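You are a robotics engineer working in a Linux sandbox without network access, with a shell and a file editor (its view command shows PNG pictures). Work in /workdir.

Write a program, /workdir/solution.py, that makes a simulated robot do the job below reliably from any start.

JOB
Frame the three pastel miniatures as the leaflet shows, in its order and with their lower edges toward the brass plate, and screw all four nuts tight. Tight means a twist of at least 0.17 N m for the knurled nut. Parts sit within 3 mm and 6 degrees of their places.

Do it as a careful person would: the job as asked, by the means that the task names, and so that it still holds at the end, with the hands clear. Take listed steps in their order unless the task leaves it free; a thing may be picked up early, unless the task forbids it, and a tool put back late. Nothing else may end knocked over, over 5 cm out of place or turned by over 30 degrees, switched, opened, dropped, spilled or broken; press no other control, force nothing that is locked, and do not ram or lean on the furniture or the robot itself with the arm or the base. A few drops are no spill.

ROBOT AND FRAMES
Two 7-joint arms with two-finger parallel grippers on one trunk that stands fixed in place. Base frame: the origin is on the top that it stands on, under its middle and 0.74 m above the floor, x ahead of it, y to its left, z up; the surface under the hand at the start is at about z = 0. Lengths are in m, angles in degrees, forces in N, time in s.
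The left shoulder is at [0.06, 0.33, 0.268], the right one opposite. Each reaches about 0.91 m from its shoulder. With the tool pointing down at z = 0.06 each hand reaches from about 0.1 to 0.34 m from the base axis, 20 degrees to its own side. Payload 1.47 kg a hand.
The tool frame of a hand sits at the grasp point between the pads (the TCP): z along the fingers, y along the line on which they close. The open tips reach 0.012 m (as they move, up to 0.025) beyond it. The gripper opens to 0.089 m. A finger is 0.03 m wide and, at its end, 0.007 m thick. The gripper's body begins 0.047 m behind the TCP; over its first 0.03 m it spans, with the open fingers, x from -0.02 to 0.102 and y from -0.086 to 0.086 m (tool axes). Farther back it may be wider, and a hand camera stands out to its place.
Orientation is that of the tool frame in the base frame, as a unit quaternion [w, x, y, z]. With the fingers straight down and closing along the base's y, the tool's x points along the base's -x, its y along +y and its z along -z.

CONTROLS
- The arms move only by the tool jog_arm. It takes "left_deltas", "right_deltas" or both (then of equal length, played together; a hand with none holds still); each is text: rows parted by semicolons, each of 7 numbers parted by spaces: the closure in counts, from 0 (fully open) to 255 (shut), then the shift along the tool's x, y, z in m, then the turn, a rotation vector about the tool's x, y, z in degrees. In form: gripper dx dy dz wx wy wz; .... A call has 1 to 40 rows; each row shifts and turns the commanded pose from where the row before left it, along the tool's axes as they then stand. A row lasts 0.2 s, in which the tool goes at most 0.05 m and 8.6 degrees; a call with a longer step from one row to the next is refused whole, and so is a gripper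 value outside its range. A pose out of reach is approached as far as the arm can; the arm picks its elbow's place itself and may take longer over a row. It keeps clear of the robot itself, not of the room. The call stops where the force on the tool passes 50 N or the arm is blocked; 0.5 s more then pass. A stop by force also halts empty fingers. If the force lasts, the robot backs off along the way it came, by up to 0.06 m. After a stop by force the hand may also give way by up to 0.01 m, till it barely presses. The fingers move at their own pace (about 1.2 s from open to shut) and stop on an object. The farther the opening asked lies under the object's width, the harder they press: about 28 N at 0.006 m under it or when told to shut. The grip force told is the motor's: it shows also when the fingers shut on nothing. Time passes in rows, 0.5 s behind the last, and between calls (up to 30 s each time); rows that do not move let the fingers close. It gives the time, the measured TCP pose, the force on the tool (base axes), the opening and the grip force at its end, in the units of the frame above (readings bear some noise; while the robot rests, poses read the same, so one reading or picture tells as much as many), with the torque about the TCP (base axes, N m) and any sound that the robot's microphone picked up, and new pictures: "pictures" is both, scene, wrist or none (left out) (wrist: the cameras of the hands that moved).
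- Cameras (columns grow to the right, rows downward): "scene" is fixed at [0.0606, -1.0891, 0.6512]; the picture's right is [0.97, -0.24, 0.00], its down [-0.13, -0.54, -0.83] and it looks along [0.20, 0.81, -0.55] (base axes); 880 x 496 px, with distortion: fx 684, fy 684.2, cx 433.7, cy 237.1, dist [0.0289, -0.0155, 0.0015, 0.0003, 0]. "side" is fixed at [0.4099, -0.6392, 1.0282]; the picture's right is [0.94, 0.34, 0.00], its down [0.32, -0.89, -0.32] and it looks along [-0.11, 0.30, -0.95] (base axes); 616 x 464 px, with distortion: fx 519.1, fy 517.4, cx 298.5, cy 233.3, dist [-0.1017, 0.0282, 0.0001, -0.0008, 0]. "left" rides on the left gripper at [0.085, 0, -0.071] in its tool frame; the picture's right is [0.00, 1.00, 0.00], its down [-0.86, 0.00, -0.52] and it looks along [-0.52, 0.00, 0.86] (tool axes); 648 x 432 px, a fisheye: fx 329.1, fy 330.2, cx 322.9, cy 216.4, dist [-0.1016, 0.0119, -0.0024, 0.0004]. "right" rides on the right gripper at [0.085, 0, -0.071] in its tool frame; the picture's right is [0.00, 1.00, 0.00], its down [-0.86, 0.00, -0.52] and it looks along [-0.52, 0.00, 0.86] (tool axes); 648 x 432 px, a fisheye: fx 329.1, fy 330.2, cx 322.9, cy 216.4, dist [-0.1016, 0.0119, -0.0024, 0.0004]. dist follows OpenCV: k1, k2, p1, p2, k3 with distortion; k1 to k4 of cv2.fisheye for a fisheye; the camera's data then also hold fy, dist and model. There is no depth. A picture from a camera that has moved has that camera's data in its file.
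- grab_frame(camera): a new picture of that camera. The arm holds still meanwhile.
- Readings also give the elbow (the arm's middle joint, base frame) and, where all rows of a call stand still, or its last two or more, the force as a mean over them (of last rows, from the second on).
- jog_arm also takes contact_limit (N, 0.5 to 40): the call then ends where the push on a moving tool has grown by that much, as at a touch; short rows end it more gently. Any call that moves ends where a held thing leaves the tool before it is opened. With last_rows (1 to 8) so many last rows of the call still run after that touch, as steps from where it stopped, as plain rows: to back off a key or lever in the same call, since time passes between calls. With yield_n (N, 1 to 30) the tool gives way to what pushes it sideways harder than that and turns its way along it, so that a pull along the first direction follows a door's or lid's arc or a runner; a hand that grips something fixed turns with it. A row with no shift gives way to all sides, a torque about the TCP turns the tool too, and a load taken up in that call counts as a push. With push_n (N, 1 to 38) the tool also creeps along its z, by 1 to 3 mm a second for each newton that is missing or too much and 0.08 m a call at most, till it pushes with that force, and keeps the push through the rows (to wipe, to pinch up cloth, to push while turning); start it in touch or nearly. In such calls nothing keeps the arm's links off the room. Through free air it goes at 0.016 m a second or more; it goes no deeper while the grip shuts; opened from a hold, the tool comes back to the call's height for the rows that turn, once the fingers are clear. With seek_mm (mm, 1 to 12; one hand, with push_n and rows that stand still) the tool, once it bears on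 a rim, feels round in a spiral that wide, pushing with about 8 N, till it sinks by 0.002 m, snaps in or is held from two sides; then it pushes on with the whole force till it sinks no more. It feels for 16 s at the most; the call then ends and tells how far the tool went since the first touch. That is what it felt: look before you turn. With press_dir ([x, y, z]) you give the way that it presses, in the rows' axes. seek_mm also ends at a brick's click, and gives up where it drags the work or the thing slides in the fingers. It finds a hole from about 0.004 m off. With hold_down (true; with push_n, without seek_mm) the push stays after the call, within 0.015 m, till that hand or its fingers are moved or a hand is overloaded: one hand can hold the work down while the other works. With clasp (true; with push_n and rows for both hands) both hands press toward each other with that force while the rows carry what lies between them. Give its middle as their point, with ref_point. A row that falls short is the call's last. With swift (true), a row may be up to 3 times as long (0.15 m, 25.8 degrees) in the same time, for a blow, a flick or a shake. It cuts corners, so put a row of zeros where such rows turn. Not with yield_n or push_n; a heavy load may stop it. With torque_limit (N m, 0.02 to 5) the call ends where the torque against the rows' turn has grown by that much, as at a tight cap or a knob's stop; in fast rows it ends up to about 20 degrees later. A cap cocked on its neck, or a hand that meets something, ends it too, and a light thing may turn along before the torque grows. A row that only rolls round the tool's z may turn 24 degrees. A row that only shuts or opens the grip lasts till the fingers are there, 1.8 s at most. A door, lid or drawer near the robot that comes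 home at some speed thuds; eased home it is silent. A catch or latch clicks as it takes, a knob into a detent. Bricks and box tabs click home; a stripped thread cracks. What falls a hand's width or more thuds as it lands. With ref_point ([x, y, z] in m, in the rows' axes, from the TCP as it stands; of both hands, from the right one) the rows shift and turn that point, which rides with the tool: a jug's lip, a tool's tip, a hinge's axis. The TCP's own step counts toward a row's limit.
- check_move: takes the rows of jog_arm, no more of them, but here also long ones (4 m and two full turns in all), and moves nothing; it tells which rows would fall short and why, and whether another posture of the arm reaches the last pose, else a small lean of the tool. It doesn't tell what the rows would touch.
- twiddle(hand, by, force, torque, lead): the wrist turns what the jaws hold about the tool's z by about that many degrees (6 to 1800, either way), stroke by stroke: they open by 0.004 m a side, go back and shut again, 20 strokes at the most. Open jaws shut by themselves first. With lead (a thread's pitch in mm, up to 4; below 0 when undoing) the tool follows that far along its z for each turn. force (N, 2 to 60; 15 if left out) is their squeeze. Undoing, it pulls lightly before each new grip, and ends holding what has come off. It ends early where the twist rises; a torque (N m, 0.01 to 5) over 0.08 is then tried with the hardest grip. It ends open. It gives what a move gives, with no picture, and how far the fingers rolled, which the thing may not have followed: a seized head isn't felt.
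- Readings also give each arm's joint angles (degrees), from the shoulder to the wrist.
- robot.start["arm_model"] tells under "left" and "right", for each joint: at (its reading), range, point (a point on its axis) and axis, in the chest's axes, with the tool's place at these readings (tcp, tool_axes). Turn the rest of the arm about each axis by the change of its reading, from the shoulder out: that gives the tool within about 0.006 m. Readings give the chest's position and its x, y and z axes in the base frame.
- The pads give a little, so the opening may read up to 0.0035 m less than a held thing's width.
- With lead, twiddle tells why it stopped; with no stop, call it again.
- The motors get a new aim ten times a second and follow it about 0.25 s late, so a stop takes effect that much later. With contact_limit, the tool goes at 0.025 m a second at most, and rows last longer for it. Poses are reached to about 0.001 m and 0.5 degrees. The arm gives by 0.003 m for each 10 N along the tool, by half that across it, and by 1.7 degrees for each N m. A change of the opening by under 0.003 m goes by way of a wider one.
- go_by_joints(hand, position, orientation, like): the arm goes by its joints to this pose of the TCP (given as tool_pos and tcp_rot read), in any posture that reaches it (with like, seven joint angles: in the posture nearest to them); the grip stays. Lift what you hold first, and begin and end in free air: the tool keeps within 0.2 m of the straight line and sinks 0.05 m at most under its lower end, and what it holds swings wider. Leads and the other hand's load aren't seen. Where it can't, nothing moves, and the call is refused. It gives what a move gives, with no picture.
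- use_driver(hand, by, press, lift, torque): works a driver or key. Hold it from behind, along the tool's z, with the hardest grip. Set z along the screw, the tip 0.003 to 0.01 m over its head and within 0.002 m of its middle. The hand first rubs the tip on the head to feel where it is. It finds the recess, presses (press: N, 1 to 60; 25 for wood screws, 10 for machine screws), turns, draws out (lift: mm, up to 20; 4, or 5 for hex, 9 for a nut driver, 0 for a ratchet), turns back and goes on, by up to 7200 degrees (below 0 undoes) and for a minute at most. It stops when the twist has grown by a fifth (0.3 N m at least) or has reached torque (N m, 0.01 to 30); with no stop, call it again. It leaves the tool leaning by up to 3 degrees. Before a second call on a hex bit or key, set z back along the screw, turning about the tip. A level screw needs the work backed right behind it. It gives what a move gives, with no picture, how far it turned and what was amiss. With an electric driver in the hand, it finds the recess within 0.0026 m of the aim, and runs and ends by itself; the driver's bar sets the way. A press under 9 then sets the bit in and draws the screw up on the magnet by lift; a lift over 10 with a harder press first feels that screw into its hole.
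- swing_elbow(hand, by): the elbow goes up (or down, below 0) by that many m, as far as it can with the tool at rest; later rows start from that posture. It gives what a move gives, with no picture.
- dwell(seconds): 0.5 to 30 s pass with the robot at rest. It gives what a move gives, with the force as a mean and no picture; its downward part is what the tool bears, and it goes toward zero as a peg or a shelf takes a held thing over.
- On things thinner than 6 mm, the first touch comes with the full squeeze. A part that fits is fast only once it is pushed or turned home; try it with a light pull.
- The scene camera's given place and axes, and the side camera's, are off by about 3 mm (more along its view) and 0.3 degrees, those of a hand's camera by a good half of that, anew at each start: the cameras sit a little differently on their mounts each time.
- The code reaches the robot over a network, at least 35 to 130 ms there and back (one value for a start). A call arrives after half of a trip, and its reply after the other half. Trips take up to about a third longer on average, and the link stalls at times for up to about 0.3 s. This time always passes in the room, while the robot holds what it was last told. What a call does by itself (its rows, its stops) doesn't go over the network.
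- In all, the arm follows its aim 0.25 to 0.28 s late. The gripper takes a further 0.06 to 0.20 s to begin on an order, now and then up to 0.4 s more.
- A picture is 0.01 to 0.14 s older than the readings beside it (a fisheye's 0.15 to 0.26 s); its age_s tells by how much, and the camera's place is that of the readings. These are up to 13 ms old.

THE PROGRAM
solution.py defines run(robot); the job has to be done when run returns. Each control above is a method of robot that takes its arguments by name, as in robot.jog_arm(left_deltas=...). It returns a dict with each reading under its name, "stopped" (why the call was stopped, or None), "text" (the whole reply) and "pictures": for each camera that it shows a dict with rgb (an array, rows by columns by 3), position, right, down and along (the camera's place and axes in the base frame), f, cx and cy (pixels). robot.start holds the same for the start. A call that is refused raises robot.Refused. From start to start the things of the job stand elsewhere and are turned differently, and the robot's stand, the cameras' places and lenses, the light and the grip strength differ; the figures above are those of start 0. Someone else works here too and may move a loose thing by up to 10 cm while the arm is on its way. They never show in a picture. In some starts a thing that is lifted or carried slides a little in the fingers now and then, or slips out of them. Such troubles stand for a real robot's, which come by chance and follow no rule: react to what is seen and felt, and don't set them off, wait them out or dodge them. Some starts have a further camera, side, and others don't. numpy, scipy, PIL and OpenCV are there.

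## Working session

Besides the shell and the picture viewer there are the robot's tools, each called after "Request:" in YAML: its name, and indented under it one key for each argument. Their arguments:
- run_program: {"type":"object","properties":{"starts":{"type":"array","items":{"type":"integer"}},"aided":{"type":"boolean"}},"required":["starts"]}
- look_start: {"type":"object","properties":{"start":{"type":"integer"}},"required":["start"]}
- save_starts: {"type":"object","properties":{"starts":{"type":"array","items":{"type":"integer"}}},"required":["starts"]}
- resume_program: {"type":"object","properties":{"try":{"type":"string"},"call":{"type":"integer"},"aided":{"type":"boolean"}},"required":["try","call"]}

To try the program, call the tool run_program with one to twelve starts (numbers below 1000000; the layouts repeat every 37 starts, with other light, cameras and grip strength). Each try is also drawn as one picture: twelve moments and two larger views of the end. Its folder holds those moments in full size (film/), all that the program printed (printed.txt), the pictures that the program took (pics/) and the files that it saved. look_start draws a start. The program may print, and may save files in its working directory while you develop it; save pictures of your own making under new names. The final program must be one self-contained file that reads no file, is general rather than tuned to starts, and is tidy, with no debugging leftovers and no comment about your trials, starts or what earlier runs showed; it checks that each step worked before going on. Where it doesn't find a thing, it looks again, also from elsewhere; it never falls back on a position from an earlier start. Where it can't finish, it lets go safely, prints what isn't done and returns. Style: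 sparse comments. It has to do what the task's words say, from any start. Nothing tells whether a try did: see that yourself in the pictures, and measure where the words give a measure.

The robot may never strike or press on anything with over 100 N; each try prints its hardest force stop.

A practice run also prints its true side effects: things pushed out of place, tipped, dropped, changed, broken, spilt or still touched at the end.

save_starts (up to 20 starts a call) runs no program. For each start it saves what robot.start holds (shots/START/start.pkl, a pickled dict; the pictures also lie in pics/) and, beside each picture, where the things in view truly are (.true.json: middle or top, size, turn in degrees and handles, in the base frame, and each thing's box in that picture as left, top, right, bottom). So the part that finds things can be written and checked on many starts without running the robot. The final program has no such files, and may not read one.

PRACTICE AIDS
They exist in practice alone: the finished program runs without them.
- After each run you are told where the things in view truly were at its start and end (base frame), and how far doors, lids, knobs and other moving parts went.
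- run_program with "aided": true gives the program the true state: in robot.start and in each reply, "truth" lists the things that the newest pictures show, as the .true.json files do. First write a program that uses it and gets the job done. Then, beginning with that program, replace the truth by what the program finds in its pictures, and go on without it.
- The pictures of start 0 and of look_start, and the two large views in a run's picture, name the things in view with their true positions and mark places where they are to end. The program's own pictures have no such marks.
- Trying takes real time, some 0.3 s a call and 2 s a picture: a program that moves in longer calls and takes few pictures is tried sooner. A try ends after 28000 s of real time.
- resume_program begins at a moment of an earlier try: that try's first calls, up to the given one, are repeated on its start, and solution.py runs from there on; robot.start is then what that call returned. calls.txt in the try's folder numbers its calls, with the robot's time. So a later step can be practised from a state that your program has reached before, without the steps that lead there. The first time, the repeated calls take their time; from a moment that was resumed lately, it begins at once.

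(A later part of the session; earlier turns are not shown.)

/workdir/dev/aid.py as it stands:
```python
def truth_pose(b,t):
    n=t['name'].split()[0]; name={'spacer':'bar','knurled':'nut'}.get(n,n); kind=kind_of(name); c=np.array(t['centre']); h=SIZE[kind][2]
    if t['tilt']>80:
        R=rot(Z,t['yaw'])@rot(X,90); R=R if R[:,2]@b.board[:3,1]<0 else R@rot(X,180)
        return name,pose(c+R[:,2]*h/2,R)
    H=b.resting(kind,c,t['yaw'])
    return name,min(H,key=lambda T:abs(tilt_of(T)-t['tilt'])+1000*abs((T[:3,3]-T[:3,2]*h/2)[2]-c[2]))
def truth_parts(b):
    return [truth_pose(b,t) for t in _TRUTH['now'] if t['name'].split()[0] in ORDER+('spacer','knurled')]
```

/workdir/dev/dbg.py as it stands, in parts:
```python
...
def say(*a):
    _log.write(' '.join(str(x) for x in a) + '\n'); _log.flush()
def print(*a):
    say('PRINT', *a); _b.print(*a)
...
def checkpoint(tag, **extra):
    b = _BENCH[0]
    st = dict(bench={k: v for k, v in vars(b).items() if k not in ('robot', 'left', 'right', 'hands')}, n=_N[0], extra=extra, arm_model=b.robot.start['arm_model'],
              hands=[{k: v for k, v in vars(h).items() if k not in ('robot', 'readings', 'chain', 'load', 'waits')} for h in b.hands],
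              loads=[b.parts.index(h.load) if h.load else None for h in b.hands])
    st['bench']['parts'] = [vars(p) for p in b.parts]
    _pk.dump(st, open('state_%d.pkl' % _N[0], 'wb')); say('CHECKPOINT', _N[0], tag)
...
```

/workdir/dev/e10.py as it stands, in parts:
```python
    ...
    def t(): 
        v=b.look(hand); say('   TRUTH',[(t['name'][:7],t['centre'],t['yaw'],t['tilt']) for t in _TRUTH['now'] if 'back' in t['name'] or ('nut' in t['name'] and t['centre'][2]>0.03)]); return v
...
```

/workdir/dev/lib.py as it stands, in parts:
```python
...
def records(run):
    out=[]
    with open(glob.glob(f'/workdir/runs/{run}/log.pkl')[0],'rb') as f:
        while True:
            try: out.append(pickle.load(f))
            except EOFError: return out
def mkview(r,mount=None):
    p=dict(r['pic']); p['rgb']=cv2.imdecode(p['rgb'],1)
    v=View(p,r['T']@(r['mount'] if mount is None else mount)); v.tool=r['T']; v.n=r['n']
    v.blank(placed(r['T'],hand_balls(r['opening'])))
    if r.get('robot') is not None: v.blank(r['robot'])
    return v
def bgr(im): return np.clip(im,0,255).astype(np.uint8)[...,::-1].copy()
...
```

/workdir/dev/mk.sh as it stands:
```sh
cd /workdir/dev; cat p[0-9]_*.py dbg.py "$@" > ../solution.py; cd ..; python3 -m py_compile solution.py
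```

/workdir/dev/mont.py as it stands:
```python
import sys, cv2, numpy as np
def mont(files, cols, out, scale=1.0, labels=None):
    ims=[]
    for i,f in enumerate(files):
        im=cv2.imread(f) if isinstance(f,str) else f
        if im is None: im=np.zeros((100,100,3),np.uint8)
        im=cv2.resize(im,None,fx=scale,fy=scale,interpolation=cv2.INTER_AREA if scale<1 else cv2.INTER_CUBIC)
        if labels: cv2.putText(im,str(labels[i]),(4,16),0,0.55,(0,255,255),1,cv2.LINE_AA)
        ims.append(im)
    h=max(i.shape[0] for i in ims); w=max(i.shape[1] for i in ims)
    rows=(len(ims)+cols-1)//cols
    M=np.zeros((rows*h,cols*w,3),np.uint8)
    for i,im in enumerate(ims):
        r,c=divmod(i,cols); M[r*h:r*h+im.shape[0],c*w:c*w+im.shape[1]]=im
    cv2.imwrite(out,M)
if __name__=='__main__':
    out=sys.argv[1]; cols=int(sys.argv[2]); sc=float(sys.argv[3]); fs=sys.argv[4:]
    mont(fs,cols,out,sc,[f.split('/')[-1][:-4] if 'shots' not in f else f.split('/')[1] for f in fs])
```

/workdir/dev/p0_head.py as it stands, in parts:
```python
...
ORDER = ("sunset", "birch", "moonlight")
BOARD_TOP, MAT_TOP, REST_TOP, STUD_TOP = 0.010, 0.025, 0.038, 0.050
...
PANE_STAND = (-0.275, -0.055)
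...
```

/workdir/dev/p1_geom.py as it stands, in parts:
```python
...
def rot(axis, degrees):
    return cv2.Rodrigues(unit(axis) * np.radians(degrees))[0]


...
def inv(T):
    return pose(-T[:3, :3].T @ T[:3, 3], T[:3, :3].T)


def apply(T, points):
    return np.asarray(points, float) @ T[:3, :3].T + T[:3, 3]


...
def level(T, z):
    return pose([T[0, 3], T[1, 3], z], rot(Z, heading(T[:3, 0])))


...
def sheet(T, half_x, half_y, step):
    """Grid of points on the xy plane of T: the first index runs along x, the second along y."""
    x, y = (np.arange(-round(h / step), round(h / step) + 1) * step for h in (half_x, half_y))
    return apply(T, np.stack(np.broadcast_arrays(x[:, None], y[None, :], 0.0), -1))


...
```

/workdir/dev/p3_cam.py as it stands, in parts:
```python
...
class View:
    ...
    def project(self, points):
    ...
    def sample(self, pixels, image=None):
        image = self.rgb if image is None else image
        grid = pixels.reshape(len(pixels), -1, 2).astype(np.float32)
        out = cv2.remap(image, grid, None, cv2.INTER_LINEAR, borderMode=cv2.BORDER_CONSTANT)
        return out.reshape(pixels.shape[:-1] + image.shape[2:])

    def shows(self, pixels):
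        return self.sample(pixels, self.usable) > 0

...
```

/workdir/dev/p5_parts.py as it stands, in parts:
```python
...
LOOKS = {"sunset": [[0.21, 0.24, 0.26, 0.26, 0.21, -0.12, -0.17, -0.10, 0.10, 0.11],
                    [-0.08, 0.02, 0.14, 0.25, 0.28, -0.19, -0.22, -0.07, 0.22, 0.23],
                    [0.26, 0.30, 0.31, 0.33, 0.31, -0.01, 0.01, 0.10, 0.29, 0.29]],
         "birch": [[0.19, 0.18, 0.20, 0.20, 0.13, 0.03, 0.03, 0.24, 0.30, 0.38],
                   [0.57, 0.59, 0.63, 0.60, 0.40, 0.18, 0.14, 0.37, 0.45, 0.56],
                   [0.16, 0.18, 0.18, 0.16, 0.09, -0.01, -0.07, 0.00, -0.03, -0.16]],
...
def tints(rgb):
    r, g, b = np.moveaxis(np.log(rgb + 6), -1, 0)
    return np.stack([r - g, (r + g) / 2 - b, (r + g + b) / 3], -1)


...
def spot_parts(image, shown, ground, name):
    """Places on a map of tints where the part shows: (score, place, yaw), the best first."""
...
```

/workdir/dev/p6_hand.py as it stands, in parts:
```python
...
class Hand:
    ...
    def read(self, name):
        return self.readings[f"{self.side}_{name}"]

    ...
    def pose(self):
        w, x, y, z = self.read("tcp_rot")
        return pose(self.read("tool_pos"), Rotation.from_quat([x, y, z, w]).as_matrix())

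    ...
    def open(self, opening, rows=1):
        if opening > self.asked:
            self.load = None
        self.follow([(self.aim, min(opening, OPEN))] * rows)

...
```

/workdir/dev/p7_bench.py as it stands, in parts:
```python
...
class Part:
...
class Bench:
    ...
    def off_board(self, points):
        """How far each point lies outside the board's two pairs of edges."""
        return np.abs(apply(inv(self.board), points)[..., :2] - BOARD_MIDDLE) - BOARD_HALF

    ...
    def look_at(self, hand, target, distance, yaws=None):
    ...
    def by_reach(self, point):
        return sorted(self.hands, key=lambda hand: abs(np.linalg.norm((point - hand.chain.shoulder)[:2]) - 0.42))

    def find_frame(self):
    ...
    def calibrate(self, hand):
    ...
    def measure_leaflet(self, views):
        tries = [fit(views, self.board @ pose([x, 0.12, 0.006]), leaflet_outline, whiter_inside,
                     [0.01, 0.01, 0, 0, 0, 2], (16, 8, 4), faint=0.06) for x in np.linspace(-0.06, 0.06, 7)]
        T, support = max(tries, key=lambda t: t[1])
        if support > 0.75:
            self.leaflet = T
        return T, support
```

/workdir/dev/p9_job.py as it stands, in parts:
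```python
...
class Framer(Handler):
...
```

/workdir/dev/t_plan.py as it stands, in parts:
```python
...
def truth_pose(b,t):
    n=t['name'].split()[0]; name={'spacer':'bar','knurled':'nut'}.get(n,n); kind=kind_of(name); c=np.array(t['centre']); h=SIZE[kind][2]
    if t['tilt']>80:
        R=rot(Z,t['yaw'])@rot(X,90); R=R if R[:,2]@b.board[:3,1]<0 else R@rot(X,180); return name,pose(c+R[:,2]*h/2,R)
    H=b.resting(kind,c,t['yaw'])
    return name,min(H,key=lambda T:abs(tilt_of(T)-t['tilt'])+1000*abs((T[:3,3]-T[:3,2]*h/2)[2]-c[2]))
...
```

View /workdir/v/a.png

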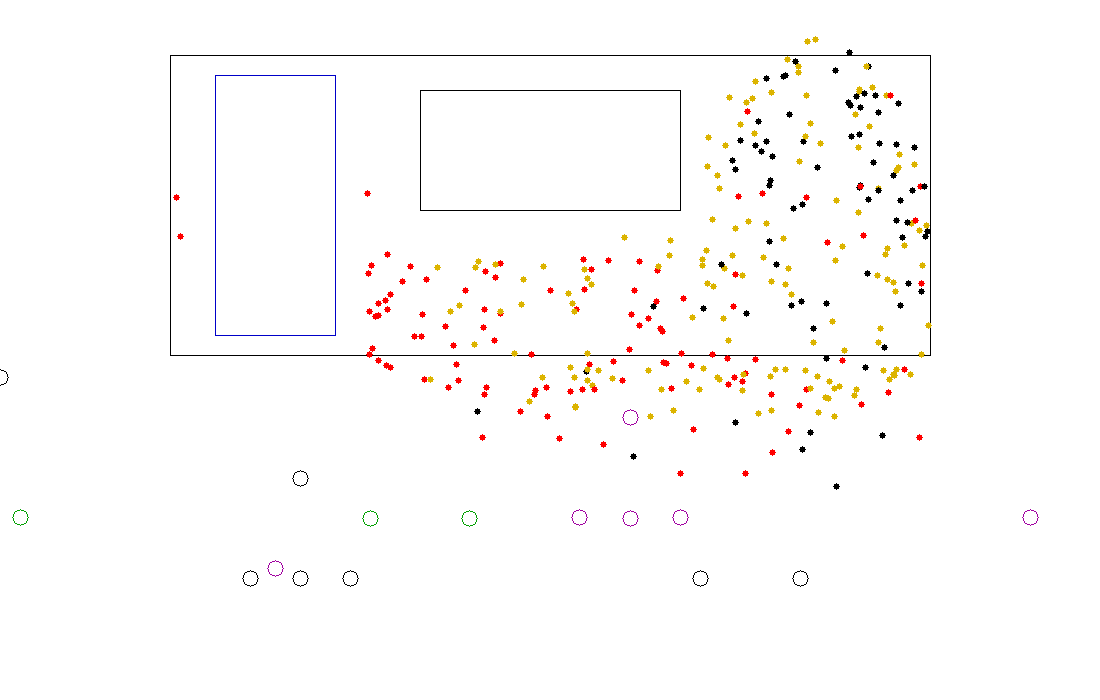

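```bash
cd /workdir && cat > dev/t_chart.py <<'E'
exec(open('/workdir/dev/lib.py').read())
class B(Handler):
    def __init__(s,r): s.board=r['board']; s.frame=r['frame']; s.leaflet=None; s.parts=[]
ims=[]
for run in sys.argv[1:]:
    R=records(run); R=R[:[i for i,r in enumerate(R+[{'tag':'take'}]) if 'take' in r['tag']][0]]
    b=B(R[-1]); mounts={r['side']:r['mount'] for r in R}
    ground=sheet(b.board@pose([0,-0.16,0]),0.47,0.3,0.002); on=b.off_board(ground).max(-1)<0; ground[...,2]=on*BOARD_TOP+0.012
    tot=0;W=1e-9; o=[]
    for r in R:
        v=mkview(r,mounts[r['side']]); px=v.project(ground); d=v.eye-ground; dist=np.linalg.norm(d,axis=-1)
        w=v.shows(px)*(d[...,2]/dist)**6/dist**4*v.sample(px,np.minimum(cv2.distanceTransform(v.usable,cv2.DIST_L2,3)/20,1))
        im=v.sample(px); t=tints(im); m=(w>0.1*w.max())&on; ref=np.median(t[m],0) if m.sum()>500 else np.zeros(3); o.append('%s%s'%(r['side'][0],ref.round(2)))
        tot=tot+im*w[...,None]; W=W+w
    print(run,len(R),' '.join(o))
    ims.append(bgr(255*(np.rot90(tot/W[...,None])/255)**0.8))
mont(ims,2,'/workdir/v/a.png',1.5,sys.argv[1:])
E
python3 dev/t_chart.py 014_start0 014_start1 014_start4 010_start5 009_start11 009_start27
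```

```text
014_start0 16 l[0.05 0.12 4.72] l[0.01 0.06 4.75] l[0.02 0.06 4.82] l[0.01 0.04 4.59] l[0.02 0.06 4.72] l[-0.04 -0.04  4.74] l[-0.02 -0.04  4.66] r[0.04 0.09 4.57] r[0.03 0.03 4.58] r[0.07 0.12 4.44] r[0.02 0.01 4.6 ] r[0.04 0.09 4.62] r[-0.    0.    4.41] r[ 0.01 -0.01  4.6 ] r[ 0.   -0.01  4.67] r[ 0.   -0.01  4.55]
014_start1 16 r[0.03 0.09 4.91] r[0.03 0.09 4.9 ] r[0.07 0.1  4.77] r[0.01 0.05 4.96] r[0.03 0.09 4.89] r[-0.    0.01  4.61] r[-0.    0.    4.92] l[0.04 0.11 4.81] l[0.03 0.07 4.9 ] l[0.07 0.12 4.69] l[0.04 0.1  4.8 ] l[0.05 0.13 4.71] l[-0.01  0.01  4.73] l[-0.01  0.01  4.87] l[0.04 0.09 4.92] l[0.01 0.01 4.59]
014_start4 16 l[0.01 0.08 4.41] l[0.   0.04 4.56] l[0.03 0.08 4.53] l[0.01 0.07 4.4 ] l[0.01 0.08 4.5 ] l[-0.04 -0.03  4.49] r[0.03 0.1  4.64] r[0.02 0.08 4.61] r[0.05 0.12 4.49] r[0.01 0.04 4.64] r[0.02 0.09 4.75] r[-0.03 -0.01  4.7 ] r[-0.05 -0.01  4.64] r[0.   0.02 4.79] r[-0.01 -0.    4.67] r[-0.01 -0.    4.71]
010_start5 16 l[0.08 0.15 4.69] l[0.03 0.04 5.04] l[0.06 0.1  5.  ] l[0.04 0.06 5.  ] l[0.07 0.1  4.87] l[0.01 0.01 4.97] l[0.02 0.01 5.01] r[0.05 0.07 4.94] r[0.03 0.01 4.95] r[0.07 0.09 4.89] r[0.04 0.07 4.9 ] r[0.05 0.08 4.87] r[0.03 0.   4.91] r[ 0.01 -0.02  4.97] r[ 0.02 -0.01  4.96] r[ 0.01 -0.02  5.  ]
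009_start11 14 r[0.03 0.07 4.9 ] r[0.02 0.04 4.98] r[0.04 0.07 4.81] r[0.   0.   5.08] r[0.03 0.06 4.85] r[-0.   -0.01  4.67] r[-0.   -0.02  5.02] l[0.09 0.17 4.51] l[0.07 0.11 4.74] l[0.13 0.18 4.52] l[0.09 0.15 4.51] l[0.09 0.17 4.52] l[0.04 0.07 4.58] l[0.06 0.08 4.42]
009_start27 14 l[0.02 0.06 4.97] l[0.01 0.07 4.92] l[0.04 0.1  4.93] l[0.02 0.07 4.95] l[0.04 0.1  4.81] l[-0.01  0.01  4.89] r[0.04 0.1  4.82] r[0.03 0.06 4.85] r[0.07 0.13 4.66] r[0.04 0.1  4.83] r[0.05 0.12 4.65] r[0.01 0.03 4.67] r[0.01 0.02 4.78] r[0.01 0.02 4.59]
```

View /workdir/v/a.png

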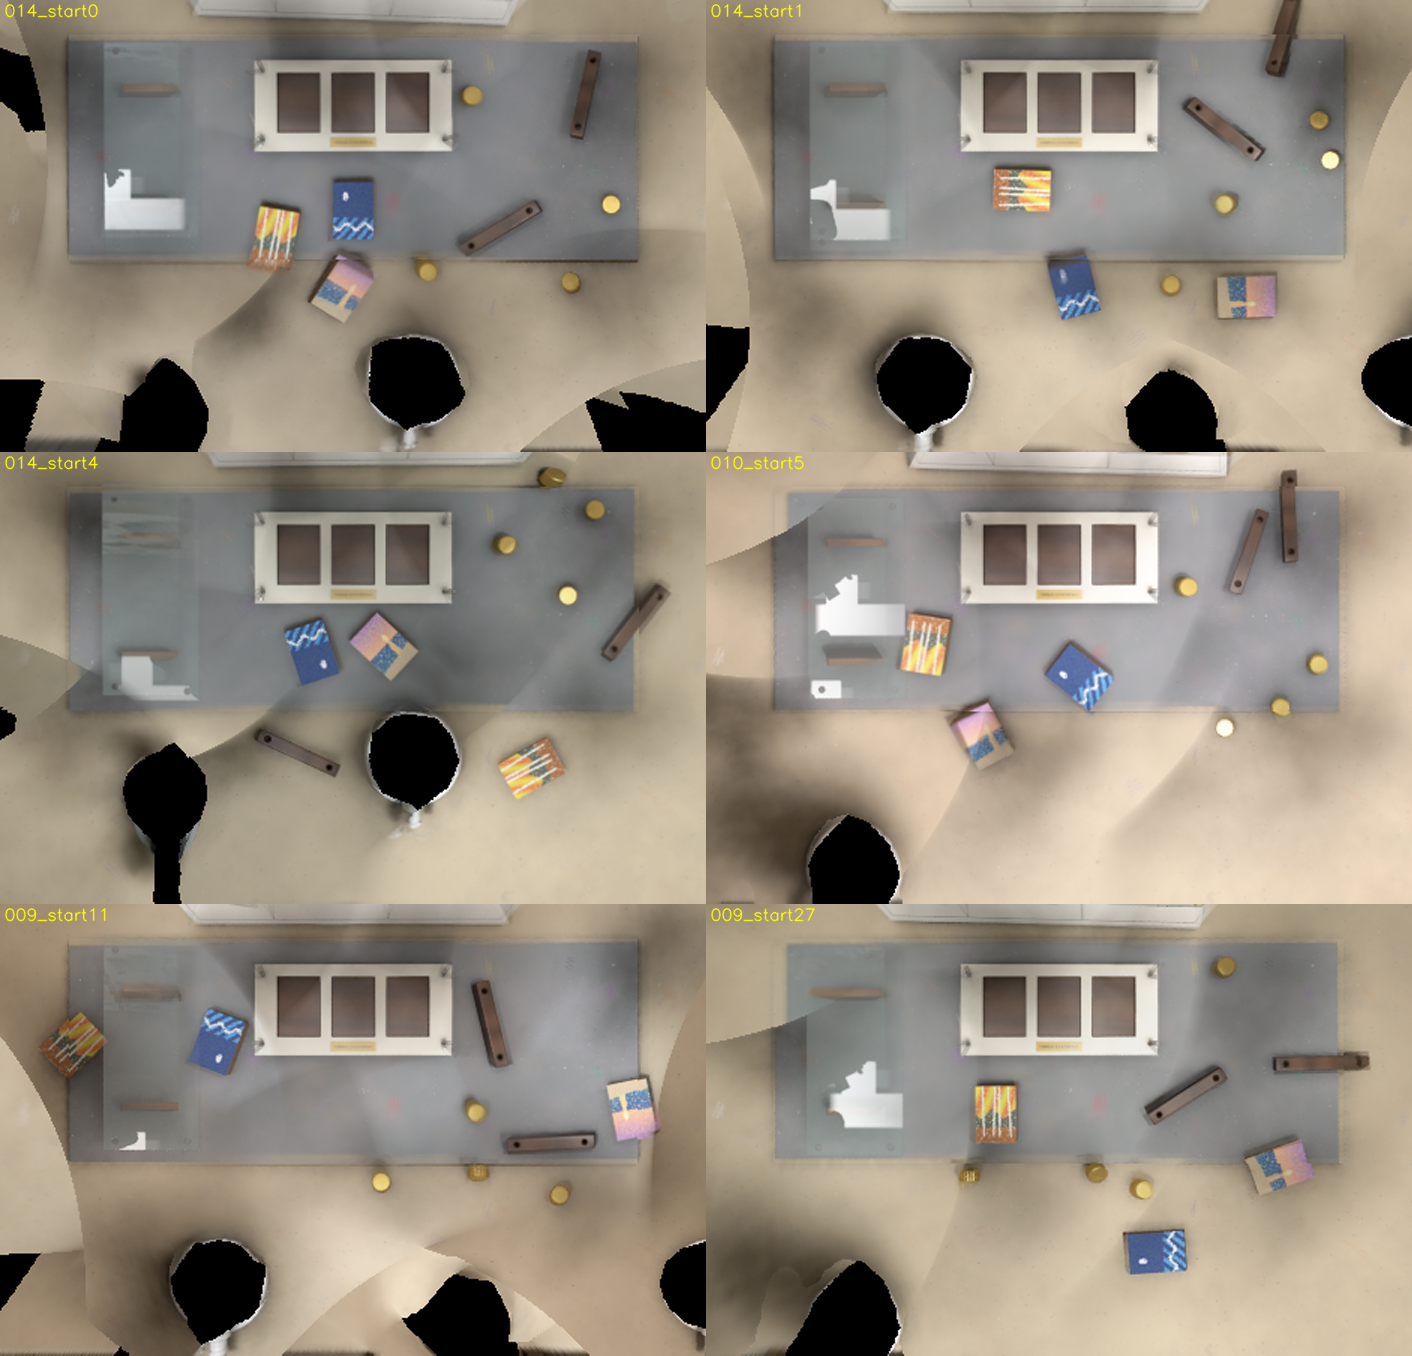

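```bash
cd /workdir && cat > dev/e11.py <<'E'
def run(robot):
  try:
    b = Framer(robot); b.find_frame()
    pane=Part('pane','pane',b.board@pose([*PANE_STAND,0.042],rot(Z,-90))); b.parts.append(pane)
    hands = b.by_reach(b.frame[:3,3])[::-1]
    for h in hands:
        V=b.calibrate(h); b.board=level(b.frame,0); pane.T=b.board@pose([*PANE_STAND,0.042],rot(Z,-90))
        if b.leaflet is None: T,su=b.measure_leaflet(V)
        for p in [apply(b.board,[x,y,0]) for x,y in ((-0.33,-0.04),(-0.25,-0.26),(0,-0.2),(0.28,-0.26),(0.3,-0.01))]:
            if b.by_reach(p)[0] is h:
                if b.look_at(h,p,0.28) is None: say('NO VIEW',p)
    checkpoint('surveyed')
  except Exception: say(_tb.format_exc())
E
sh dev/mk.sh aid.py e11.py
```

```text
(no output)
```

Request:
run_program:
  starts: [3,6,10,12,15,20,23,26,33,35]
  aided: true

```text
start 3: the program ran to its end; ended at 75 s after 50 calls; force stops 0; side effects: none; picture: runs/024_start3/film.png
truly, at the start (base frame, m): sunset miniature middle [0.216, 0.034, 0.014], turned -102.0 degrees; birch miniature middle [0.341, 0.519, 0.016], turned -175.0 degrees; moonlight miniature middle [0.126, -0.072, 0.006], turned 61.0 degrees; spacer bar middle [0.434, -0.196, 0.017], turned 54.0 degrees; spacer bar middle [0.34, -0.202, 0.017], turned 6.0 degrees; acrylic pane middle [0.373, 0.425, 0.04], turned 0.0 degrees; knurled nut middle [0.177, 0.171, 0.008], turned -69.0 degrees; knurled nut middle [0.257, -0.132, 0.018], turned 16.0 degrees; knurled nut middle [0.311, 0.225, 0.018], turned -121.0 degrees; knurled nut middle [0.224, -0.221, 0.018], turned -117.0 degrees; frame back middle [0.428, 0.15, 0.03], turned -90.0 degrees; framing work board middle [0.373, 0.15, 0.019], turned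 -90.0 degrees; leaflet middle [0.652, 0.131, 0.133], turned -90.0 degrees
truly, at the end (base frame, m): sunset miniature middle [0.216, 0.034, 0.014], turned -102.0 degrees; birch miniature middle [0.341, 0.519, 0.016], turned -175.0 degrees; moonlight miniature middle [0.126, -0.072, 0.006], turned 61.0 degrees; spacer bar middle [0.434, -0.196, 0.017], turned 54.0 degrees; spacer bar middle [0.34, -0.202, 0.017], turned 6.0 degrees; acrylic pane middle [0.373, 0.425, 0.04], turned 0.0 degrees; knurled nut middle [0.177, 0.171, 0.008], turned -69.0 degrees; knurled nut middle [0.257, -0.132, 0.018], turned 16.0 degrees; knurled nut middle [0.311, 0.225, 0.018], turned -121.0 degrees; knurled nut middle [0.224, -0.221, 0.018], turned -117.0 degrees; framing work board middle [0.373, 0.15, 0.019], turned -90.0 degrees; frame back middle [0.428, 0.15, 0.03], turned -90.0 degrees

start 6: the program ran to its end; ended at 77 s after 50 calls; force stops 0; side effects: none; picture: runs/024_start6/film.png
truly, at the start (base frame, m): sunset miniature middle [0.391, -0.22, 0.016], turned -21.0 degrees; birch miniature middle [0.312, 0.29, 0.016], turned 32.0 degrees; moonlight miniature middle [0.215, 0.111, 0.013], turned -180.0 degrees; spacer bar middle [0.122, 0.067, 0.007], turned 0.0 degrees; spacer bar middle [0.463, -0.089, 0.017], turned 95.0 degrees; acrylic pane middle [0.373, 0.425, 0.04], turned 0.0 degrees; knurled nut middle [0.213, -0.196, 0.012], turned 103.0 degrees; knurled nut middle [0.359, -0.012, 0.018], turned -54.0 degrees; knurled nut middle [0.453, -0.04, 0.018], turned -14.0 degrees; knurled nut middle [0.303, -0.042, 0.018], turned -115.0 degrees; frame back middle [0.428, 0.15, 0.03], turned -90.0 degrees; leaflet middle [0.638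, 0.15, 0.133], turned -90.0 degrees; framing work board middle [0.373, 0.15, 0.019], turned -90.0 degrees
truly, at the end (base frame, m): sunset miniature middle [0.391, -0.22, 0.016], turned -21.0 degrees; birch miniature middle [0.312, 0.29, 0.016], turned 32.0 degrees; moonlight miniature middle [0.215, 0.111, 0.013], turned -180.0 degrees; spacer bar middle [0.122, 0.067, 0.007], turned 0.0 degrees; spacer bar middle [0.463, -0.089, 0.017], turned 95.0 degrees; acrylic pane middle [0.373, 0.425, 0.04], turned 0.0 degrees; knurled nut middle [0.213, -0.196, 0.012], turned 103.0 degrees; knurled nut middle [0.359, -0.012, 0.018], turned -54.0 degrees; knurled nut middle [0.453, -0.04, 0.018], turned -14.0 degrees; knurled nut middle [0.303, -0.042, 0.018], turned -115.0 degrees; framing work board middle [0.373, 0.15, 0.019], turned -90.0 degrees; frame back middle [0.428, 0.15, 0.03], turned -90.0 degrees

start 10: the program ran to its end; ended at 74 s after 50 calls; force stops 0; side effects: none; picture: runs/024_start10/film.png
truly, at the start (base frame, m): sunset miniature middle [0.381, -0.456, 0.016], turned -80.0 degrees; birch miniature middle [0.211, -0.04, 0.014], turned 54.0 degrees; moonlight miniature middle [0.224, -0.181, 0.016], turned -35.0 degrees; spacer bar middle [0.388, -0.562, 0.017], turned -162.0 degrees; spacer bar middle [0.476, -0.498, 0.017], turned 175.0 degrees; acrylic pane middle [0.373, 0.075, 0.04], turned 0.0 degrees; knurled nut middle [0.214, -0.353, 0.013], turned -98.0 degrees; knurled nut middle [0.323, -0.382, 0.018], turned -118.0 degrees; knurled nut middle [0.303, -0.527, 0.018], turned -57.0 degrees; knurled nut middle [0.204, -0.56, 0.008], turned 169.0 degrees; frame back middle [0.428, -0.2, 0.03],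 turned -90.0 degrees; leaflet middle [0.641, -0.195, 0.133], turned -89.0 degrees; framing work board middle [0.373, -0.2, 0.019], turned -90.0 degrees
truly, at the end (base frame, m): sunset miniature middle [0.381, -0.456, 0.016], turned -80.0 degrees; birch miniature middle [0.211, -0.04, 0.014], turned 54.0 degrees; moonlight miniature middle [0.224, -0.181, 0.016], turned -35.0 degrees; spacer bar middle [0.388, -0.562, 0.017], turned -162.0 degrees; spacer bar middle [0.476, -0.498, 0.017], turned 175.0 degrees; acrylic pane middle [0.373, 0.075, 0.04], turned 0.0 degrees; knurled nut middle [0.214, -0.353, 0.013], turned -98.0 degrees; knurled nut middle [0.323, -0.382, 0.018], turned -118.0 degrees; knurled nut middle [0.303, -0.527, 0.018], turned -57.0 degrees; knurled nut middle [0.204, -0.56, 0.008], turned 169.0 degrees; frame back middle [0.428, -0.2, 0.03], turned -90.0 degrees; framing work board middle [0.373, -0.2, 0.019], turned -90.0 degrees; leaflet middle [0.641, -0.195, 0.133], turned -89.0 degrees

start 12: the program ran to its end; ended at 66 s after 50 calls; force stops 0; side effects: none; picture: runs/024_start12/film.png
truly, at the start (base frame, m): sunset miniature middle [0.439, -0.442, 0.011], turned -150.0 degrees; birch miniature middle [0.322, -0.264, 0.016], turned -62.0 degrees; moonlight miniature middle [0.535, -0.37, 0.016], turned -126.0 degrees; spacer bar middle [0.81, -0.484, 0.017], turned 42.0 degrees; spacer bar middle [0.488, -0.552, 0.007], turned 9.0 degrees; acrylic pane middle [0.317, -0.072, 0.04], turned 45.0 degrees; knurled nut middle [0.805, -0.337, 0.013], turned -35.0 degrees; knurled nut middle [0.755, -0.488, 0.018], turned 80.0 degrees; knurled nut middle [0.619, -0.501, 0.018], turned -9.0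 degrees; knurled nut middle [0.646, -0.596, 0.018], turned 140.0 degrees; leaflet middle [0.698, -0.079, 0.133], turned -45.0 degrees; framing work board middle [0.511, -0.267, 0.019], turned -45.0 degrees; frame back middle [0.55, -0.228, 0.03], turned -45.0 degrees
truly, at the end (base frame, m): sunset miniature middle [0.439, -0.442, 0.011], turned -150.0 degrees; birch miniature middle [0.322, -0.264, 0.016], turned -62.0 degrees; moonlight miniature middle [0.535, -0.37, 0.016], turned -126.0 degrees; spacer bar middle [0.81, -0.484, 0.017], turned 42.0 degrees; spacer bar middle [0.488, -0.552, 0.007], turned 9.0 degrees; acrylic pane middle [0.317, -0.072, 0.04], turned 45.0 degrees; knurled nut middle [0.805, -0.337, 0.013], turned -35.0 degrees; knurled nut middle [0.755, -0.488, 0.018], turned 80.0 degrees; knurled nut middle [0.619, -0.501, 0.018], turned -9.0 degrees; knurled nut middle [0.646, -0.596, 0.018], turned 140.0 degrees; frame back middle [0.55, -0.228, 0.03], turned -45.0 degrees; framing work board middle [0.511, -0.267, 0.019], turned -45.0 degrees; leaflet middle [0.698, -0.079, 0.133], turned -45.0 degrees

start 15: the program ran to its end; ended at 74 s after 50 calls; force stops 0; side effects: none; picture: runs/024_start15/film.png
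truly, at the start (base frame, m): sunset miniature middle [0.358, -0.615, 0.016], turned 30.0 degrees; birch miniature middle [0.191, -0.186, 0.011], turned -40.0 degrees; moonlight miniature middle [0.184, -0.471, 0.011], turned 39.0 degrees; spacer bar middle [0.422, -0.472, 0.017], turned 6.0 degrees; spacer bar middle [0.475, -0.598, 0.017], turned 167.0 degrees; acrylic pane middle [0.373, 0.025, 0.04], turned 0.0 degrees; knurled nut middle [0.312, -0.243, 0.018], turned 61.0 degrees; knurled nut middle [0.321, -0.463, 0.018], turned 28.0 degrees; knurled nut middle [0.215, -0.27, 0.013], turned 45.0 degrees; knurled nut middle [0.294, -0.291, 0.018], turned -42.0 degrees; frame back middle [0.428, -0.25, 0.03], turned -90.0 degrees; framing work board middle [0.373, -0.25, 0.019], turned -90.0 degrees; leaflet middle [0.642, -0.249, 0.133], turned -92.0 degrees
truly, at the end (base frame, m): sunset miniature middle [0.358, -0.615, 0.016], turned 30.0 degrees; birch miniature middle [0.191, -0.186, 0.011], turned -40.0 degrees; moonlight miniature middle [0.184, -0.471, 0.011], turned 39.0 degrees; spacer bar middle [0.422, -0.472, 0.017], turned 6.0 degrees; spacer bar middle [0.475, -0.598, 0.017], turned 167.0 degrees; acrylic pane middle [0.373, 0.025, 0.04], turned 0.0 degrees; knurled nut middle [0.312, -0.243, 0.018], turned 61.0 degrees; knurled nut middle [0.321, -0.463, 0.018], turned 28.0 degrees; knurled nut middle [0.215, -0.27, 0.013], turned 45.0 degrees; knurled nut middle [0.294, -0.291, 0.018], turned -42.0 degrees; frame back middle [0.428, -0.25, 0.03], turned -90.0 degrees; framing work board middle [0.373, -0.25, 0.019], turned -90.0 degrees; leaflet middle [0.642, -0.249, 0.133], turned -92.0 degrees

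start 20: the program ran to its end; ended at 73 s after 50 calls; force stops 0; side effects: none; picture: runs/024_start20/film.png
truly, at the start (base frame, m): sunset miniature middle [0.214, -0.391, 0.013], turned -2.0 degrees; birch miniature middle [0.289, -0.284, 0.016], turned -50.0 degrees; moonlight miniature middle [0.275, -0.078, 0.016], turned 153.0 degrees; spacer bar middle [0.143, -0.582, 0.007], turned -167.0 degrees; spacer bar middle [0.393, -0.56, 0.017], turned 162.0 degrees; acrylic pane middle [0.373, 0.025, 0.04], turned 0.0 degrees; knurled nut middle [0.464, -0.555, 0.018], turned -54.0 degrees; knurled nut middle [0.212, -0.583, 0.012], turned 41.0 degrees; knurled nut middle [0.483, -0.506, 0.018], turned -151.0 degrees; knurled nut middle [0.236, -0.513, 0.018], turned -70.0 degrees; frame back middle [0.428, -0.25, 0.03], turned -90.0 degrees; leaflet middle [0.643, -0.242, 0.133], turned -89.0 degrees; framing work board middle [0.373, -0.25, 0.019], turned -90.0 degrees
truly, at the end (base frame, m): sunset miniature middle [0.214, -0.391, 0.013], turned -2.0 degrees; birch miniature middle [0.289, -0.284, 0.016], turned -50.0 degrees; moonlight miniature middle [0.275, -0.078, 0.016], turned 153.0 degrees; spacer bar middle [0.143, -0.582, 0.007], turned -167.0 degrees; spacer bar middle [0.393, -0.56, 0.017], turned 162.0 degrees; acrylic pane middle [0.373, 0.025, 0.04], turned 0.0 degrees; knurled nut middle [0.464, -0.555, 0.018], turned -54.0 degrees; knurled nut middle [0.212, -0.583, 0.012], turned 41.0 degrees; knurled nut middle [0.483, -0.506, 0.018], turned -151.0 degrees; knurled nut middle [0.236, -0.513, 0.018], turned -70.0 degrees; frame back middle [0.428, -0.25, 0.03], turned -90.0 degrees; framing work board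 middle [0.373, -0.25, 0.019], turned -90.0 degrees; leaflet middle [0.643, -0.242, 0.133], turned -89.0 degrees

start 23: the program ran to its end; ended at 70 s after 50 calls; force stops 0; side effects: none; picture: runs/024_start23/film.png
truly, at the start (base frame, m): sunset miniature middle [0.501, -0.436, 0.016], turned -152.0 degrees; birch miniature middle [0.327, -0.218, 0.016], turned 20.0 degrees; moonlight miniature middle [0.376, -0.324, 0.016], turned -165.0 degrees; spacer bar middle [0.709, -0.576, 0.017], turned 151.0 degrees; spacer bar middle [0.517, -0.618, 0.007], turned 14.0 degrees; acrylic pane middle [0.317, -0.072, 0.04], turned 45.0 degrees; knurled nut middle [0.74, -0.399, 0.018], turned -171.0 degrees; knurled nut middle [0.424, -0.407, 0.012], turned -102.0 degrees; knurled nut middle [0.59, -0.41, 0.018], turned 135.0 degrees; knurled nut middle [0.453, -0.499, 0.008], turned -10.0 degrees; leaflet middle [0.655, -0.03, 0.133], turned -46.0 degrees; frame back middle [0.55, -0.228, 0.03], turned -45.0 degrees; framing work board middle [0.511, -0.267, 0.019], turned -45.0 degrees
truly, at the end (base frame, m): sunset miniature middle [0.501, -0.436, 0.016], turned -152.0 degrees; birch miniature middle [0.327, -0.218, 0.016], turned 20.0 degrees; moonlight miniature middle [0.376, -0.324, 0.016], turned -165.0 degrees; spacer bar middle [0.709, -0.576, 0.017], turned 151.0 degrees; spacer bar middle [0.517, -0.618, 0.007], turned 14.0 degrees; acrylic pane middle [0.317, -0.072, 0.04], turned 45.0 degrees; knurled nut middle [0.74, -0.399, 0.018], turned -171.0 degrees; knurled nut middle [0.424, -0.407, 0.012], turned -102.0 degrees; knurled nut middle [0.59, -0.41, 0.018], turned 135.0 degrees; knurled nut middle [0.453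, -0.499, 0.008], turned -10.0 degrees; frame back middle [0.55, -0.228, 0.03], turned -45.0 degrees; framing work board middle [0.511, -0.267, 0.019], turned -45.0 degrees; leaflet middle [0.655, -0.03, 0.133], turned -46.0 degrees

start 26: the program ran to its end; ended at 69 s after 50 calls; force stops 0; side effects: none; picture: runs/024_start26/film.png
truly, at the start (base frame, m): sunset miniature middle [0.335, -0.187, 0.016], turned 116.0 degrees; birch miniature middle [0.379, -0.474, 0.006], turned -64.0 degrees; moonlight miniature middle [0.563, -0.578, 0.011], turned -178.0 degrees; spacer bar middle [0.513, -0.412, 0.017], turned -87.0 degrees; spacer bar middle [0.773, -0.432, 0.017], turned 146.0 degrees; acrylic pane middle [0.317, -0.072, 0.04], turned 45.0 degrees; knurled nut middle [0.376, -0.274, 0.018], turned 15.0 degrees; knurled nut middle [0.754, -0.546, 0.018], turned 66.0 degrees; knurled nut middle [0.744, -0.325, 0.018], turned 78.0 degrees; knurled nut middle [0.381, -0.347, 0.018], turned -134.0 degrees; frame back middle [0.55, -0.228, 0.03], turned -45.0 degrees; leaflet middle [0.698, -0.079, 0.133], turned -45.0 degrees; framing work board middle [0.511, -0.267, 0.019], turned -45.0 degrees
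truly, at the end (base frame, m): sunset miniature middle [0.335, -0.187, 0.016], turned 116.0 degrees; birch miniature middle [0.379, -0.474, 0.006], turned -64.0 degrees; moonlight miniature middle [0.563, -0.578, 0.011], turned -178.0 degrees; spacer bar middle [0.513, -0.412, 0.017], turned -87.0 degrees; spacer bar middle [0.773, -0.432, 0.017], turned 146.0 degrees; acrylic pane middle [0.317, -0.072, 0.04], turned 45.0 degrees; knurled nut middle [0.376, -0.274, 0.018], turned 15.0 degrees; knurled nut middle [0.754, -0.546, 0.018], turned 66.0 degrees; knurled nut middle [0.744, -0.325, 0.018], turned 78.0 degrees; knurled nut middle [0.381, -0.347, 0.018], turned -134.0 degrees; frame back middle [0.55, -0.228, 0.03], turned -45.0 degrees; framing work board middle [0.511, -0.267, 0.019], turned -45.0 degrees; leaflet middle [0.698, -0.079, 0.133], turned -45.0 degrees

start 33: the program ran to its end; ended at 76 s after 50 calls; force stops 0; side effects: none; picture: runs/024_start33/film.png
truly, at the start (base frame, m): sunset miniature middle [0.342, -0.063, 0.016], turned -89.0 degrees; birch miniature middle [0.304, 0.065, 0.016], turned 17.0 degrees; moonlight miniature middle [0.262, 0.425, 0.016], turned 18.0 degrees; spacer bar middle [0.438, 0.06, 0.017], turned -117.0 degrees; spacer bar middle [0.221, -0.026, 0.016], turned 69.0 degrees; acrylic pane middle [0.373, 0.525, 0.04], turned 0.0 degrees; knurled nut middle [0.162, 0.15, 0.008], turned -153.0 degrees; knurled nut middle [0.313, -0.122, 0.018], turned 162.0 degrees; knurled nut middle [0.414, -0.114, 0.018], turned -137.0 degrees; knurled nut middle [0.204, -0.093, 0.008], turned 112.0 degrees; frame back middle [0.428, 0.25, 0.03], turned -90.0 degrees; framing work board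 middle [0.373, 0.25, 0.019], turned -90.0 degrees; leaflet middle [0.641, 0.188, 0.133], turned -89.0 degrees
truly, at the end (base frame, m): sunset miniature middle [0.342, -0.063, 0.016], turned -89.0 degrees; birch miniature middle [0.304, 0.065, 0.016], turned 17.0 degrees; moonlight miniature middle [0.262, 0.425, 0.016], turned 18.0 degrees; spacer bar middle [0.438, 0.06, 0.017], turned -117.0 degrees; spacer bar middle [0.221, -0.026, 0.016], turned 69.0 degrees; acrylic pane middle [0.373, 0.525, 0.04], turned 0.0 degrees; knurled nut middle [0.162, 0.15, 0.008], turned -153.0 degrees; knurled nut middle [0.313, -0.122, 0.018], turned 162.0 degrees; knurled nut middle [0.414, -0.114, 0.018], turned -137.0 degrees; knurled nut middle [0.204, -0.093, 0.008], turned 112.0 degrees; framing work board middle [0.373, 0.25, 0.019], turned -90.0 degrees; frame back middle [0.428, 0.25, 0.03], turned -90.0 degrees

start 35: the program ran to its end; ended at 68 s after 49 calls; force stops 0; side effects: none; picture: runs/024_start35/film.png
truly, at the start (base frame, m): sunset miniature middle [0.221, -0.477, 0.015], turned -3.0 degrees; birch miniature middle [0.26, -0.398, 0.016], turned -90.0 degrees; moonlight miniature middle [0.242, -0.171, 0.016], turned -65.0 degrees; spacer bar middle [0.433, -0.505, 0.017], turned -90.0 degrees; spacer bar middle [0.473, -0.6, 0.017], turned -154.0 degrees; acrylic pane middle [0.373, -0.025, 0.04], turned 0.0 degrees; knurled nut middle [0.332, -0.592, 0.018], turned -55.0 degrees; knurled nut middle [0.319, -0.452, 0.018], turned 95.0 degrees; knurled nut middle [0.403, -0.467, 0.018], turned 74.0 degrees; knurled nut middle [0.189, -0.606, 0.008], turned -82.0 degrees; frame back middle [0.428, -0.3, 0.03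], turned -90.0 degrees; framing work board middle [0.373, -0.3, 0.019], turned -90.0 degrees; leaflet middle [0.642, -0.337, 0.133], turned -88.0 degrees
truly, at the end (base frame, m): sunset miniature middle [0.221, -0.477, 0.015], turned -3.0 degrees; birch miniature middle [0.26, -0.398, 0.016], turned -90.0 degrees; moonlight miniature middle [0.242, -0.171, 0.016], turned -65.0 degrees; spacer bar middle [0.433, -0.505, 0.017], turned -90.0 degrees; spacer bar middle [0.473, -0.6, 0.017], turned -154.0 degrees; acrylic pane middle [0.373, -0.025, 0.04], turned 0.0 degrees; knurled nut middle [0.332, -0.592, 0.018], turned -55.0 degrees; knurled nut middle [0.319, -0.452, 0.018], turned 95.0 degrees; knurled nut middle [0.403, -0.467, 0.018], turned 74.0 degrees; knurled nut middle [0.189, -0.606, 0.008], turned -82.0 degrees; frame back middle [0.428, -0.3, 0.03], turned -90.0 degrees; leaflet middle [0.642, -0.337, 0.133], turned -88.0 degrees; framing work board middle [0.373, -0.3, 0.019], turned -90.0 degrees
```

```bash
cd /workdir && grep -l "NO VIEW\|Trace\|!!" runs/024_*/log.txt; grep -h "NO VIEW\|Trace\|!!" runs/024_*/log.txt | cut -c1-200; cat > dev/sv.py <<'E'
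exec(open('/workdir/dev/lib.py').read())
TR=pickle.load(open('/workdir/dev/truth.pkl','rb'))
SURVEYS=['014_start0','014_start1','014_start4','010_start5','009_start11','009_start27']+['024_start%d'%s for s in (3,6,10,12,15,20,23,26,33,35)]
class B(Framer):
    def __init__(s,r):
        s.board=r['board']; s.frame=r['frame']; s.leaflet=None; s.parts=[]; s.hands=[]; s.grey=None
def survey(run):
    R=records(run); R=R[:[i for i,r in enumerate(R+[{'tag':'take'}]) if 'take' in r['tag']][0]]
    b=B(R[-1]); mounts={r['side']:r['mount'] for r in R}; V=[mkview(r,mounts[r['side']]) for r in R]
    for v,r in zip(V,R): v.side=r['side']
    tr=[truth_pose(b,t) for t in TR[int(run.split('start')[1])%37] if t['name'].split()[0] in ORDER+('spacer','knurled')]
    return b,V,tr
E
cat > dev/t_spot.py <<'E'
exec(open('/workdir/dev/sv.py').read())
ims=[]
for run in SURVEYS:
    b,V,tr=survey(run); t0=time.time()
    ground=sheet(b.board@pose([0,-0.15,0]),0.47,0.28,0.002); off=b.off_board(ground).max(-1); ground[...,2]=np.interp(off,[-0.02,0.03],[BOARD_TOP,0])+0.012
    tot=0;W=1e-9
    for v in V:
        px=v.project(ground); d=v.eye-ground; dist=np.linalg.norm(d,axis=-1)
        w=(d[...,2]/dist)**6/dist**4*v.sample(px,np.minimum(cv2.distanceTransform(v.usable,cv2.DIST_L2,3)/20,1))
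        tot=tot+v.sample(px)*w[...,None]; W=W+w
    rgb=(tot/W[...,None]).astype(np.float32); shown=W>3; t=tints(rgb); loc=apply(inv(b.frame),ground); onframe=(abs(loc[...,0])<.132)&(abs(loc[...,1])<.062)
    t=t-np.median(t[shown&(off<0)&~onframe],0); shown&=~onframe; t1=time.time()
    o=[]
    for name in LOOKS:
        f=spot_parts(t,shown,ground,name); mine=[T for n,T in tr if n==name]
        hit=[min(np.linalg.norm((apply(T,[0,0,-.004])-p)[:2]) for T in mine)<0.012 for s,p,y in f]
        o.append(name[:3]+' '+' '.join('%.2f'%x[0] for x,h in zip(f,hit) if h)+('!MISS' if sum(hit)<len(mine) else '')+' ('+' '.join(['%.2f'%x[0] for x,h in zip(f,hit) if not h][:2])+')')
    print(run[4:],'%.1f %.1f'%(t1-t0,time.time()-t1),' | '.join(o))
    im=bgr(255*(np.rot90(rgb*(0.5+0.5*shown[...,None]))/255)**0.8); ims.append(im)
mont(ims[6:],3,'/workdir/v/a.png',1.1,SURVEYS[6:])
E
python3 dev/t_spot.py
```

```text
runs/024_start12/log.txt
runs/024_start23/log.txt
runs/024_start26/log.txt
   !! r go_by_joints go_by_joints was refused: it found no way there; nothing moved swing<go<look_at<calibrate o 0.0885 [ 0.3492 -0.7475  0.2149]
   !! r go_by_joints go_by_joints was refused: it found no way there; nothing moved swing<go<look_at<calibrate o 0.0887 [ 0.3501 -0.7481  0.2153]
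   !! r go_by_joints go_by_joints was refused: it found no way there; nothing moved swing<go<look_at<calibrate o 0.0889 [ 0.3504 -0.7485  0.2156]
start0 0.7 4.3 sun 0.82 (0.40 0.40) | bir 0.39 () | moo 0.76 () | bar 0.92 0.62 (0.56 0.45) | nut 1.00 1.00 0.99 0.89 ()
start1 0.7 5.0 sun 0.76 (0.39 0.36) | bir 0.32 () | moo 0.64 () | bar 0.99 0.72 (0.49 0.46) | nut 1.00 0.91 0.40!MISS ()
start4 0.7 4.8 sun 0.82 () | bir !MISS () | moo 0.79 () | bar 0.83 0.50 (0.47 0.39) | nut 0.97 0.96 0.61!MISS ()
start5 0.7 5.3 sun 0.75 (0.39) | bir 0.49 () | moo 0.84 () | bar 0.93 0.56 (0.55 0.46) | nut 0.99 0.96 0.85!MISS (0.33)
start11 0.6 5.5 sun 0.80 (0.43 0.37) | bir !MISS () | moo 0.78 () | bar 0.86 0.41 (0.57 0.53) | nut 1.00 0.95 0.85 0.82 ()
start27 0.6 4.8 sun 0.82 () | bir 0.34 () | moo 0.74 () | bar 0.94!MISS (0.50 0.50) | nut 0.92 0.88 0.72 0.60 ()
start3 0.7 5.0 sun 0.74 (0.30) | bir !MISS (0.35) | moo 0.76 () | bar 0.68!MISS (0.87 0.67) | nut 0.86 0.60!MISS ()
start6 1.0 5.3 sun 0.59 (0.36 0.31) | bir 0.30 () | moo 0.43 () | bar 0.87 0.72 (0.52 0.47) | nut 1.00 1.00 0.99 0.48 ()
start10 0.7 5.2 sun 0.81 () | bir 0.43 () | moo 0.85 () | bar 0.97 0.81 (0.61 0.53) | nut 1.00 0.95 0.93 0.88 ()
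start12 0.8 4.8 sun 0.65 (0.44) | bir !MISS () | moo 0.81 () | bar 0.64!MISS () | nut 1.00 0.95 0.62!MISS ()
start15 0.8 5.7 sun 0.78 () | bir 0.42 () | moo 0.76 () | bar 0.98 0.88 (0.62 0.54) | nut 1.00 0.98 0.72 0.62 ()
start20 0.7 5.2 sun 0.85 (0.37) | bir !MISS () | moo 0.78 () | bar 0.74 0.59 (0.47 0.36) | nut 1.00 0.99 0.88 0.82 ()
start23 0.8 5.4 sun 0.76 (0.48 0.43) | bir 0.41 () | moo 0.84 () | bar 0.79!MISS (0.59 0.36) | nut 0.90 0.84 0.79!MISS ()
start26 1.1 6.0 sun 0.84 () | bir 0.32 () | moo 0.66 () | bar 0.76!MISS (0.42 0.41) | nut 1.00 0.92 0.90 0.74 ()
start33 0.8 5.7 sun 0.86 () | bir !MISS () | moo 0.58 () | bar 0.84 0.77 (0.59 0.58) | nut 1.00 0.61!MISS ()
start35 0.8 5.1 sun 0.90 (0.37) | bir 0.53 () | moo 0.67 () | bar 0.97 0.89 (0.69 0.54) | nut 1.00 1.00 0.79!MISS ()
```

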